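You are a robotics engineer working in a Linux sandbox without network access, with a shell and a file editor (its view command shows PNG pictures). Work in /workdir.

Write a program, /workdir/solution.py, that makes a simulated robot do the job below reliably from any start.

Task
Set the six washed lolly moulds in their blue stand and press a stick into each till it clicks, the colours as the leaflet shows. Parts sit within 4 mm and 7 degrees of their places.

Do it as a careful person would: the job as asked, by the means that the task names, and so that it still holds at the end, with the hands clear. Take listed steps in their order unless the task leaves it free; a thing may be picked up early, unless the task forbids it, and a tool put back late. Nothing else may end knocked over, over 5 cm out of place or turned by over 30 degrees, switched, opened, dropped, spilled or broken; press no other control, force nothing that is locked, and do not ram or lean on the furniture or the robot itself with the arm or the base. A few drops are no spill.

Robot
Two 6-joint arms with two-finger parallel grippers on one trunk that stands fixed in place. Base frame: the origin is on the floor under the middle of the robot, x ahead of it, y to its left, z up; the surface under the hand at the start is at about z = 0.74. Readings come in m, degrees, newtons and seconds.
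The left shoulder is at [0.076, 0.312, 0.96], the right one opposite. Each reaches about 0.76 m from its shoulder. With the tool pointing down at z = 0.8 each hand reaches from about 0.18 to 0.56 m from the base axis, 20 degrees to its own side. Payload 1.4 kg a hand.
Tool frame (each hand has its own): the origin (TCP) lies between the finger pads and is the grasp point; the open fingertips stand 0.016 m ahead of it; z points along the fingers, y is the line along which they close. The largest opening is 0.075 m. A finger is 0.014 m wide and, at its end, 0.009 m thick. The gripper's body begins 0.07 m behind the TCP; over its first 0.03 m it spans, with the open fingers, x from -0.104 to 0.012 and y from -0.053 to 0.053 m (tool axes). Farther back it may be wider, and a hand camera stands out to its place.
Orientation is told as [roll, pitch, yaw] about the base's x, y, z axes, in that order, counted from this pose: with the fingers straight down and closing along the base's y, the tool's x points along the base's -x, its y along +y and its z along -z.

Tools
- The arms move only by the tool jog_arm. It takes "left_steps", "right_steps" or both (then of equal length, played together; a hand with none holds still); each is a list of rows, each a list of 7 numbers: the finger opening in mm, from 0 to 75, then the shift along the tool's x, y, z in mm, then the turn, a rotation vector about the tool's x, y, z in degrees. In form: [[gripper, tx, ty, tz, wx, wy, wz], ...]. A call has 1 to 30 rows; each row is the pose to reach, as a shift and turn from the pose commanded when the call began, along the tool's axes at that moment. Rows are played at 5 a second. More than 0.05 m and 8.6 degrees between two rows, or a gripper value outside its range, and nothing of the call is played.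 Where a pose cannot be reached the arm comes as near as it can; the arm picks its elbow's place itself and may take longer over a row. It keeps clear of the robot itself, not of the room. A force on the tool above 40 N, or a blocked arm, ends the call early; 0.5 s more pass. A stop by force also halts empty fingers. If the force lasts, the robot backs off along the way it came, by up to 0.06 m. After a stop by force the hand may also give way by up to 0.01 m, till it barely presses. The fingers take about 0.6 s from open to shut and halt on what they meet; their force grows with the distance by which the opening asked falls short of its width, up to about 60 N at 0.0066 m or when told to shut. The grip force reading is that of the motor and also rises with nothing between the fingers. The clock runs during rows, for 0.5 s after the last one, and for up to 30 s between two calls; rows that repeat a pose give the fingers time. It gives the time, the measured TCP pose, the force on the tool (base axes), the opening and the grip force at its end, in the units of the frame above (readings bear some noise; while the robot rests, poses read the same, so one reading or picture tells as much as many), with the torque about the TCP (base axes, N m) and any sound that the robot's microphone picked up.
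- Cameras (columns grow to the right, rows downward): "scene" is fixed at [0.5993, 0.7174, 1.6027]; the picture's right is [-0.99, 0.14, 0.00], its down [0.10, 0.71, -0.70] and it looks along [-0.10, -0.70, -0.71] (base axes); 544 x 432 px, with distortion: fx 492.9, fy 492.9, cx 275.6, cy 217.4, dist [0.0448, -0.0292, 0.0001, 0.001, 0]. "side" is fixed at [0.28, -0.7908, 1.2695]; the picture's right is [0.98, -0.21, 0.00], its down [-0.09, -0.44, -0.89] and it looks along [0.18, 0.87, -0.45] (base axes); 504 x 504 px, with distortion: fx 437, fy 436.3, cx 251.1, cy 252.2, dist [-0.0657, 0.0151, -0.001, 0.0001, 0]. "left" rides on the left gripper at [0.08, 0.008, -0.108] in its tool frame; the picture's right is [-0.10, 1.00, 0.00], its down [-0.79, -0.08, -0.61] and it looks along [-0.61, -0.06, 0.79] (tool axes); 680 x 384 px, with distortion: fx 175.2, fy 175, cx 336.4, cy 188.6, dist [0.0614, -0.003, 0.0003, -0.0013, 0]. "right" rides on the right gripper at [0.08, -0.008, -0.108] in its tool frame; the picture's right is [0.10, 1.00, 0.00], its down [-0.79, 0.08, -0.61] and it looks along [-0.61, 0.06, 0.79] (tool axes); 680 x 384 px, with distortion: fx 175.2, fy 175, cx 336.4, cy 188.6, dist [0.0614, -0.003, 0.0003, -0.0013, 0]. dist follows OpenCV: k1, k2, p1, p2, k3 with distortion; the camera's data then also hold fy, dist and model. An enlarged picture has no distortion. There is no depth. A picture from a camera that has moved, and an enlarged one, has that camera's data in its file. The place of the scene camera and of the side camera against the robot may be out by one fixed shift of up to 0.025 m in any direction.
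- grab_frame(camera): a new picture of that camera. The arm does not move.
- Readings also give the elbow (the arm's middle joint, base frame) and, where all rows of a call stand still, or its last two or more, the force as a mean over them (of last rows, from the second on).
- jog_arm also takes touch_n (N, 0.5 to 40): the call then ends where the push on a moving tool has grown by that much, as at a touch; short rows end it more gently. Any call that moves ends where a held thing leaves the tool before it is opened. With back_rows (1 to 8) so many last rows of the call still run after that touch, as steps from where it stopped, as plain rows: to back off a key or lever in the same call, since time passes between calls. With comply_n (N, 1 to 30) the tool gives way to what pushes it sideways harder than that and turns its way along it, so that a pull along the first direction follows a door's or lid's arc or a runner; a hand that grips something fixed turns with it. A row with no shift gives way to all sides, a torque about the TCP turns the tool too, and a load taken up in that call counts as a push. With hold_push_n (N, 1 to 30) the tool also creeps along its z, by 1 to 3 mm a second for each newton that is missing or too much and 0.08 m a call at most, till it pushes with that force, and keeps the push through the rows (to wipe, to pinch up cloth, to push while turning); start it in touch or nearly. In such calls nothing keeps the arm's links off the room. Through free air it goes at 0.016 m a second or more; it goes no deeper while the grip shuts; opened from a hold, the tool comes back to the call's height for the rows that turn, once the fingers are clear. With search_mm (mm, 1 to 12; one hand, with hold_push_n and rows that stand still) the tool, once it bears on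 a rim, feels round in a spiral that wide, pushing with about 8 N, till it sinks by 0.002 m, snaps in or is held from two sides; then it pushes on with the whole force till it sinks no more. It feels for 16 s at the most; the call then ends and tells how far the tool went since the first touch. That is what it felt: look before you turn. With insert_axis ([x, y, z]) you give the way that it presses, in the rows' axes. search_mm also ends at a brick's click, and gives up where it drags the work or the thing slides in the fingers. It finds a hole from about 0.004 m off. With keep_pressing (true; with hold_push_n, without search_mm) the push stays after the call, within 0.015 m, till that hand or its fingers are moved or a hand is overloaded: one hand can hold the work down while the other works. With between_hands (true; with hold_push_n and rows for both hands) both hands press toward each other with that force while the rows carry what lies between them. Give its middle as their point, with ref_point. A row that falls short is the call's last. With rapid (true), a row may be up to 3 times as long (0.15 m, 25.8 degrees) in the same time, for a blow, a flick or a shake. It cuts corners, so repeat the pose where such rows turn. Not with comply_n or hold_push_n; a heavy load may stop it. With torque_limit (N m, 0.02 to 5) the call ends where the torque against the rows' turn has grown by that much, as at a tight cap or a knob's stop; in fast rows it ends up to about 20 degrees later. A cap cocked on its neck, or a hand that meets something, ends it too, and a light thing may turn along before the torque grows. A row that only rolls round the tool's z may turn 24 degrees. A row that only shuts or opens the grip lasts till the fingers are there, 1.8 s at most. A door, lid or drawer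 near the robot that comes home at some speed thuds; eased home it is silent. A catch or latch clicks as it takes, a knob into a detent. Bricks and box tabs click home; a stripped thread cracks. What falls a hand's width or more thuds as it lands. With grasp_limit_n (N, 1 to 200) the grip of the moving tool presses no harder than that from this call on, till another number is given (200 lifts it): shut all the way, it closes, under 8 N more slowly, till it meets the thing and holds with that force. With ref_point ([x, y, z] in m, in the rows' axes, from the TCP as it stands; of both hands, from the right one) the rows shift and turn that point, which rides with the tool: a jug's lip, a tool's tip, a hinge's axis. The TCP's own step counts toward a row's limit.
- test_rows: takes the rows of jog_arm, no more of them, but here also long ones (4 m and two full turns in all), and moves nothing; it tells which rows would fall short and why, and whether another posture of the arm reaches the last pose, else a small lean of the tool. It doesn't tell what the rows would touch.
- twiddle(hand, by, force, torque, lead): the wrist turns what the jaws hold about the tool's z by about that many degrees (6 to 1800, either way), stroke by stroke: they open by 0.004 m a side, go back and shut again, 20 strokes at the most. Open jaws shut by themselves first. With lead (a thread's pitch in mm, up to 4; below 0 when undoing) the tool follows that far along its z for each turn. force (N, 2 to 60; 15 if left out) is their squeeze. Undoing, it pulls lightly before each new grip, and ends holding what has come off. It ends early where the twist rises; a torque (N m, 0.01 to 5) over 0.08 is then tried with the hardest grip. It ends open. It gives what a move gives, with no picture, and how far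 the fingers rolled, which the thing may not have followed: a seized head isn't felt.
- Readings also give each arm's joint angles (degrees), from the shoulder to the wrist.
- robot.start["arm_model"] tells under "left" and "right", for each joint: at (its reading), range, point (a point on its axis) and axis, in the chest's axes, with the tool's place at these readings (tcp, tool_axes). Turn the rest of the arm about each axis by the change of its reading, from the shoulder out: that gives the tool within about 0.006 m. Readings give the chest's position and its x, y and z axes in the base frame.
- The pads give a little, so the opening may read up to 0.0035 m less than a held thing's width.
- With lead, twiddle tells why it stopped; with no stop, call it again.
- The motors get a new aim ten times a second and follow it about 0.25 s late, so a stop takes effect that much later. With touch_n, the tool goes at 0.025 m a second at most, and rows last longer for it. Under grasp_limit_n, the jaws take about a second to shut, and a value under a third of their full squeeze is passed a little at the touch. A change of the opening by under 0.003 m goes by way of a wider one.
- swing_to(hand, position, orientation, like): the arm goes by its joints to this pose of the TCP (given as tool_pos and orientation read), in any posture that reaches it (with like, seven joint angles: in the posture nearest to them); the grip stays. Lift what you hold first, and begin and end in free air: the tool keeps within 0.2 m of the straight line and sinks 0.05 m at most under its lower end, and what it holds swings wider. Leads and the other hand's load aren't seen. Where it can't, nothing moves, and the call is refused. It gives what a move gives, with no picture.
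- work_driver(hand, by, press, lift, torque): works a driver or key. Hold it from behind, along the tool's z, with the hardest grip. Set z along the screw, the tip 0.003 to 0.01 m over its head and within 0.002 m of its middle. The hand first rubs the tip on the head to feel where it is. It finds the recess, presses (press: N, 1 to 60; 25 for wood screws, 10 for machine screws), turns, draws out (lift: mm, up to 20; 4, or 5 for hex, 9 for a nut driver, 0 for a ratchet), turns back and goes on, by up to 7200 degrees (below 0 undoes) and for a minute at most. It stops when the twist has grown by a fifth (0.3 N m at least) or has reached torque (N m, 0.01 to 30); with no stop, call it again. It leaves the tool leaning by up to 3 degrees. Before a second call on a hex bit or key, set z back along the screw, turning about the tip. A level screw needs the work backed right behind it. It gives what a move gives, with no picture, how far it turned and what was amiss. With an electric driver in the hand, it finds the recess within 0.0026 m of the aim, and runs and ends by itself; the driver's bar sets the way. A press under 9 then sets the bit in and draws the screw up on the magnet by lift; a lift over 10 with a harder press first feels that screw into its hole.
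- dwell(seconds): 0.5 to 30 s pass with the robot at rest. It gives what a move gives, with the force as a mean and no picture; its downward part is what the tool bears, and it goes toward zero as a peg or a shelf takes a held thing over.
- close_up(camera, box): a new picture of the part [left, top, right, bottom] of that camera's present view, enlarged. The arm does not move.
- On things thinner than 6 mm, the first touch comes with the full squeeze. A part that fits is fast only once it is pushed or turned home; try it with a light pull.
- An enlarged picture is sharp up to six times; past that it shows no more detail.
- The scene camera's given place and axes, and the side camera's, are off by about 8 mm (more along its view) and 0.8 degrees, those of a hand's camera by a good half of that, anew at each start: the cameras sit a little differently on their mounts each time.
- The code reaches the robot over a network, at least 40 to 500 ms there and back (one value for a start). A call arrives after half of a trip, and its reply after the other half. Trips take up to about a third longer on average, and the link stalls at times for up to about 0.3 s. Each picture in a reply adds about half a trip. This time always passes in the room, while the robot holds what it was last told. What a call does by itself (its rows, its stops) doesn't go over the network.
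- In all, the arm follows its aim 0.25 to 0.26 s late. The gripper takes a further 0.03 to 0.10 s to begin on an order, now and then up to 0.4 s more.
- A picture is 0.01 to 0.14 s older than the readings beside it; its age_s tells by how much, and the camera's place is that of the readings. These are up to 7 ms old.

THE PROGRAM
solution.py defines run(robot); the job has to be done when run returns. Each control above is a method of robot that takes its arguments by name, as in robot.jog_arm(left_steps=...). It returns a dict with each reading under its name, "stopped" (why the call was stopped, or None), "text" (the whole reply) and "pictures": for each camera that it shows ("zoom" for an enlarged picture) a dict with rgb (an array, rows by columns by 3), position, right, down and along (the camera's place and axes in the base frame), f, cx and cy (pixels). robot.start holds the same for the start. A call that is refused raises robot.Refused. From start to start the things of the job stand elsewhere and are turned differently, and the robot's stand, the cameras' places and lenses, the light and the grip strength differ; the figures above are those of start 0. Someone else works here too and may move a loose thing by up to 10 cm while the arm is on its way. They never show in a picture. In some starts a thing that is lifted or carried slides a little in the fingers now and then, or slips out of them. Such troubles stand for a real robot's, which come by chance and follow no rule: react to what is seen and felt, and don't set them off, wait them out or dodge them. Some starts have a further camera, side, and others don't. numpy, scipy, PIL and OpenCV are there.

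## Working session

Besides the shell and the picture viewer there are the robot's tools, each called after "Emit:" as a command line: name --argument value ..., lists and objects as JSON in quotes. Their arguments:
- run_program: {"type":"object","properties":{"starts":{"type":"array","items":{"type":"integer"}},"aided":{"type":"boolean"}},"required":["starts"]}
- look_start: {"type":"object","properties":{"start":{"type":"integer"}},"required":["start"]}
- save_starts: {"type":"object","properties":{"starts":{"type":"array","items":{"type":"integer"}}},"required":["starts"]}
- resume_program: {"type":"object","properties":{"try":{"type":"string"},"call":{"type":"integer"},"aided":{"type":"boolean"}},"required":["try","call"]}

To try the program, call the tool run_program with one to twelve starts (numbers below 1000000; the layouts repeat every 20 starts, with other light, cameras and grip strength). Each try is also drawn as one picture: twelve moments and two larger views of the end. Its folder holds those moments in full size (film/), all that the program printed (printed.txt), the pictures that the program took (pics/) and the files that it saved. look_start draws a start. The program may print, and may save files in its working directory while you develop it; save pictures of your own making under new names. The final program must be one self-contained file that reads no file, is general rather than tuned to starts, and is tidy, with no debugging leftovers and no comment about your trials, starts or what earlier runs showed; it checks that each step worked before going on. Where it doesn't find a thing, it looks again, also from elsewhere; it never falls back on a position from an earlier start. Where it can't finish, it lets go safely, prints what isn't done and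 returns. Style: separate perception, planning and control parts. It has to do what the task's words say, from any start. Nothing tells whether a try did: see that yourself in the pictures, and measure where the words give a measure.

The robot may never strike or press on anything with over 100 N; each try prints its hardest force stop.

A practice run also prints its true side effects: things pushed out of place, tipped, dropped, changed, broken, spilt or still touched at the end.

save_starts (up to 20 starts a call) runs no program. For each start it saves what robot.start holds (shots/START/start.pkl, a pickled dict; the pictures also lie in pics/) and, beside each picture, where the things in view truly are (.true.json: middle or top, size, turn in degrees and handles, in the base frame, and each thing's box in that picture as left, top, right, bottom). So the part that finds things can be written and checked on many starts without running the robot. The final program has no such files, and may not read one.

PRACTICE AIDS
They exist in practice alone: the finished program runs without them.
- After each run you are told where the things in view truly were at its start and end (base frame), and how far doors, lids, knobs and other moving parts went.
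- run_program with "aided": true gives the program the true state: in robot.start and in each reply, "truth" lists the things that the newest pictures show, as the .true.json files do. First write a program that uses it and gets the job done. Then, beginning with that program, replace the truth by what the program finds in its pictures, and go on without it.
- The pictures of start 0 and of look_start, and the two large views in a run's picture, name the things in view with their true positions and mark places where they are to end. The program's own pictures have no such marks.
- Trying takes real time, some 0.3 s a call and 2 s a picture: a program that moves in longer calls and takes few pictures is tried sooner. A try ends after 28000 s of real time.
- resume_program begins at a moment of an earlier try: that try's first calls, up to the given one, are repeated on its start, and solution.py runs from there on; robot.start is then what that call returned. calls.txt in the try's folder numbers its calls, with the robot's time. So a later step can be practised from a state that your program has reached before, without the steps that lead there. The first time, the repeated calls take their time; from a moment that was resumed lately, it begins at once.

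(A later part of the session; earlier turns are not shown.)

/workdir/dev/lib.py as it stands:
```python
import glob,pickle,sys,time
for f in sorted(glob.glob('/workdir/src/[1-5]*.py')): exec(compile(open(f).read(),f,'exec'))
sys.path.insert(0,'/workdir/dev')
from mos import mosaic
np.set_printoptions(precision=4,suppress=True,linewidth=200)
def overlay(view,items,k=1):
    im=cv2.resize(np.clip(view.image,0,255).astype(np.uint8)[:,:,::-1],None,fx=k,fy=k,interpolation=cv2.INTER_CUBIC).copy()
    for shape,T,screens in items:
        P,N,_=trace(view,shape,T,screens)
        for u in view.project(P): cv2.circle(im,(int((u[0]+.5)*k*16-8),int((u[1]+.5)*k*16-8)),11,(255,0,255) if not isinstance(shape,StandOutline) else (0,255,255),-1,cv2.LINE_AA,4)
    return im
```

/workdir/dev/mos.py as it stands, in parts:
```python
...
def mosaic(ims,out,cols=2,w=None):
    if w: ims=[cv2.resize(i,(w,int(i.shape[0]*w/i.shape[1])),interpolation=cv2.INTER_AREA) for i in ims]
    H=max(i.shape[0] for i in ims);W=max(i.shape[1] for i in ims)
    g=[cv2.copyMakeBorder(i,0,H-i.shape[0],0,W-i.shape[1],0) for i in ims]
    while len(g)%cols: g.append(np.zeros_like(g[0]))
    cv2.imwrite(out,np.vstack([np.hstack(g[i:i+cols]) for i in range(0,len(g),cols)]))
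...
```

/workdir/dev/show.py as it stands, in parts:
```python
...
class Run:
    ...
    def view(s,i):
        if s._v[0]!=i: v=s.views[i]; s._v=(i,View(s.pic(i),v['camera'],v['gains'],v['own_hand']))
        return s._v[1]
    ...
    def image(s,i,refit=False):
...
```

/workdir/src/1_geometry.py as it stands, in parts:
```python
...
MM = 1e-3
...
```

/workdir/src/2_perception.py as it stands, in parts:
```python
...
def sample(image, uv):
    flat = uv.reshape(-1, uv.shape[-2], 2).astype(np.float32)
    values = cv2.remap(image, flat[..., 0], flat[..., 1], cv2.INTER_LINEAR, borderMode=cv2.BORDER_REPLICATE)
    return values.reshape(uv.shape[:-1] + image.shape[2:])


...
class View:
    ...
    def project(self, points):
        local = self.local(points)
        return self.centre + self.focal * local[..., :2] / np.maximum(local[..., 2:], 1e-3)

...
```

```bash
cd /workdir && grep -n "sight white" runs/009_start7/trace.txt | cut -c1-30 | tr '\n' ' '; dev/py dev/show.py runs/009_start7 | cut -c1-400
```

```text
22:[42] sight white mould 0.99 26:[53] sight white mould 0.95 33:[76] sight white mould 1.0  37:[88] sight white mould 0.93 44:[110] sight white mould 0.9 48:[119] sight white mould 0.9 55:[140] sight white mould 0.9 59:[149] sight white mould 0.9 66:[171] sight white mould 1.0 70:[181] sight white mould 0.9 77:[201] sight white mould 1.0 81:[210] sight white mould 0.9 [2, 4, 6, 7, 9, 11, 13, 15, 18, 20, 22, 23, 25, 27, 29, 31, 33, 36, 39, 42, 50, 53, 64, 73, 76, 85, 88, 100, 107, 110, 116, 119, 129, 137, 140, 146, 149, 161, 168, 171, 178, 181, 192, 198, 201, 207, 210, 223, 232, 234, 241, 243, 251, 253, 260, 262, 272, 274, 281, 283, 292, 294, 301, 303, 313, 315, 324, 326, 328, 336, 338, 347, 349, 358]
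```

```bash
cd /workdir && cat > dev/g10.py <<'E'
from show import *
R=Run('runs/009_start7')
ims=[R.image(i) for i in (36,110,116,140,171,178)]
mosaic(ims,'view/a.png',2)
E
dev/py dev/g10.py
```

```text
(no output)
```

View /workdir/view/a.png

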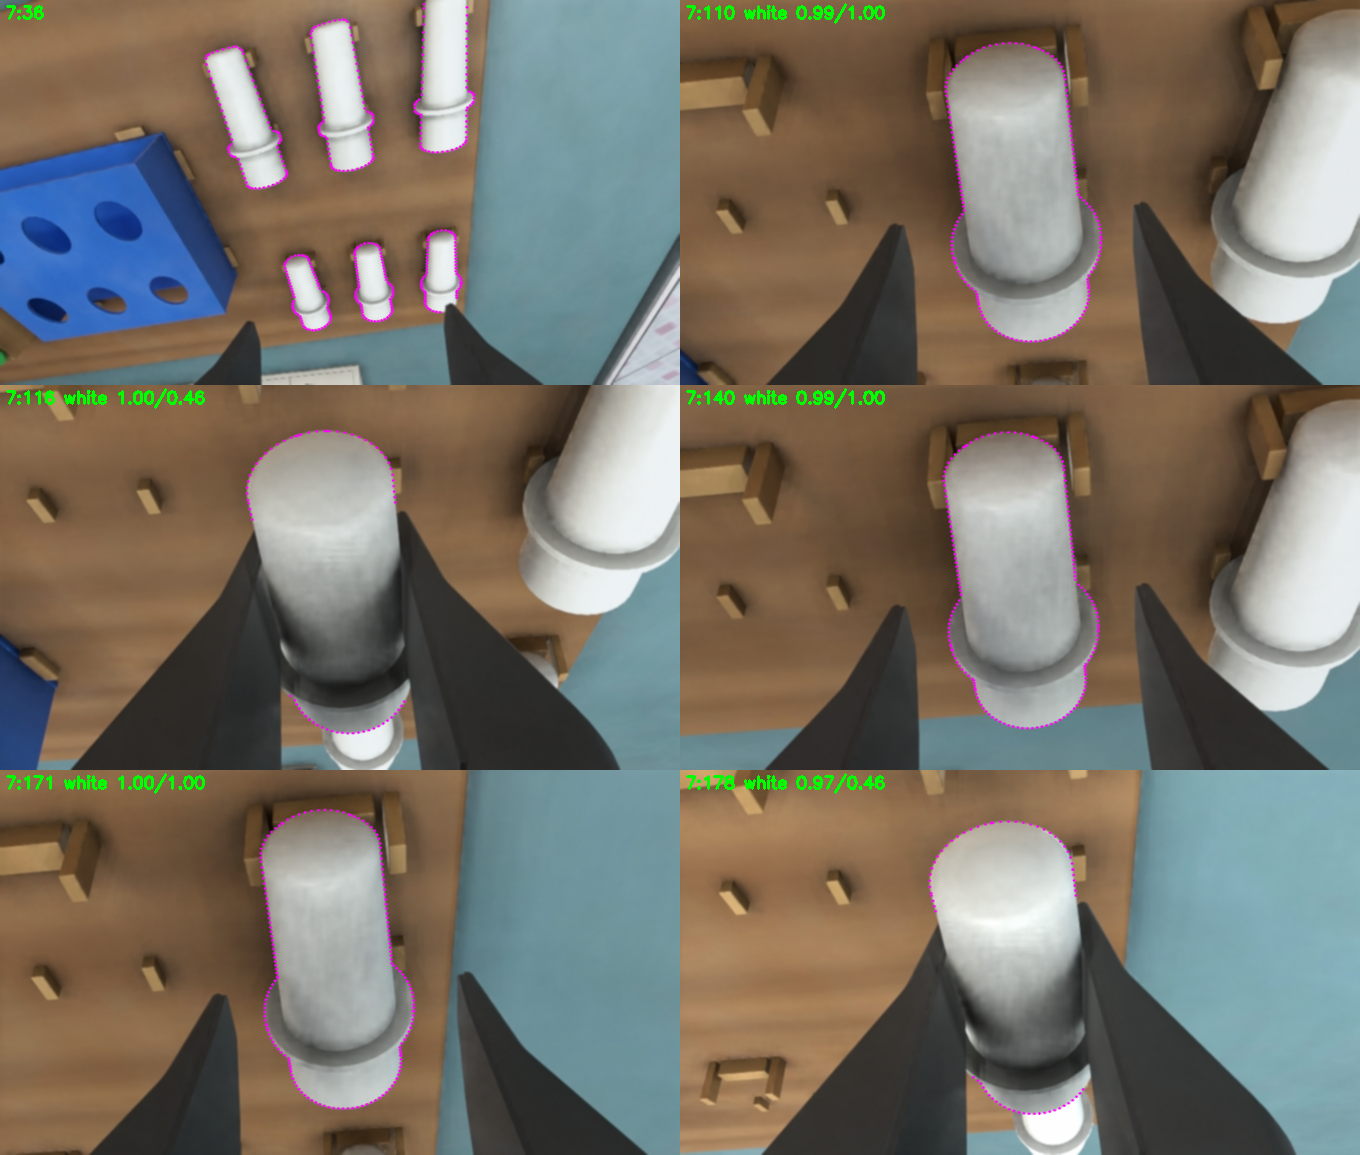

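```bash
cd /workdir && cat > dev/g11.py <<'E'
from show import *
R=Run('runs/009_start7')
ims=[]
for i,j in ((110,42),(171,110)):
    v=R.view(i); T=[f for f in R.fits if f['i']==j][0]['pose']; S=[f for f in R.fits if f['i']==9][0]['guess']; fl=S[2,3]-.066
    # top-down resampling at several heights around the empty cradle
    for h in (0,8,16):
        xs=np.arange(-70,10,.2)*MM; ys=np.arange(-32,32,.2)*MM
        P=np.stack(np.meshgrid(T[0,3]+xs,T[1,3]+ys,[fl+h*MM]),-1)[:,:,0]
        im=np.clip(sample(v.image,v.project(P)),0,255).astype(np.uint8)[:,:,::-1].copy()
        for x in range(-70,10,10): cv2.line(im,((x+70)*5,0),((x+70)*5,320),(0,255,0),1); cv2.putText(im,str(x),((x+70)*5+2,12),0,.4,(255,255,255))
        for y in (-20,0,20): cv2.line(im,(0,(y+32)*5),(400,(y+32)*5),(0,255,0),1)
        cv2.putText(im,f'h={h}',(5,310),0,.6,(255,255,255)); ims.append(im)
mosaic(ims,'view/a.png',3)
E
dev/py dev/g11.py
```

```text
(no output)
```

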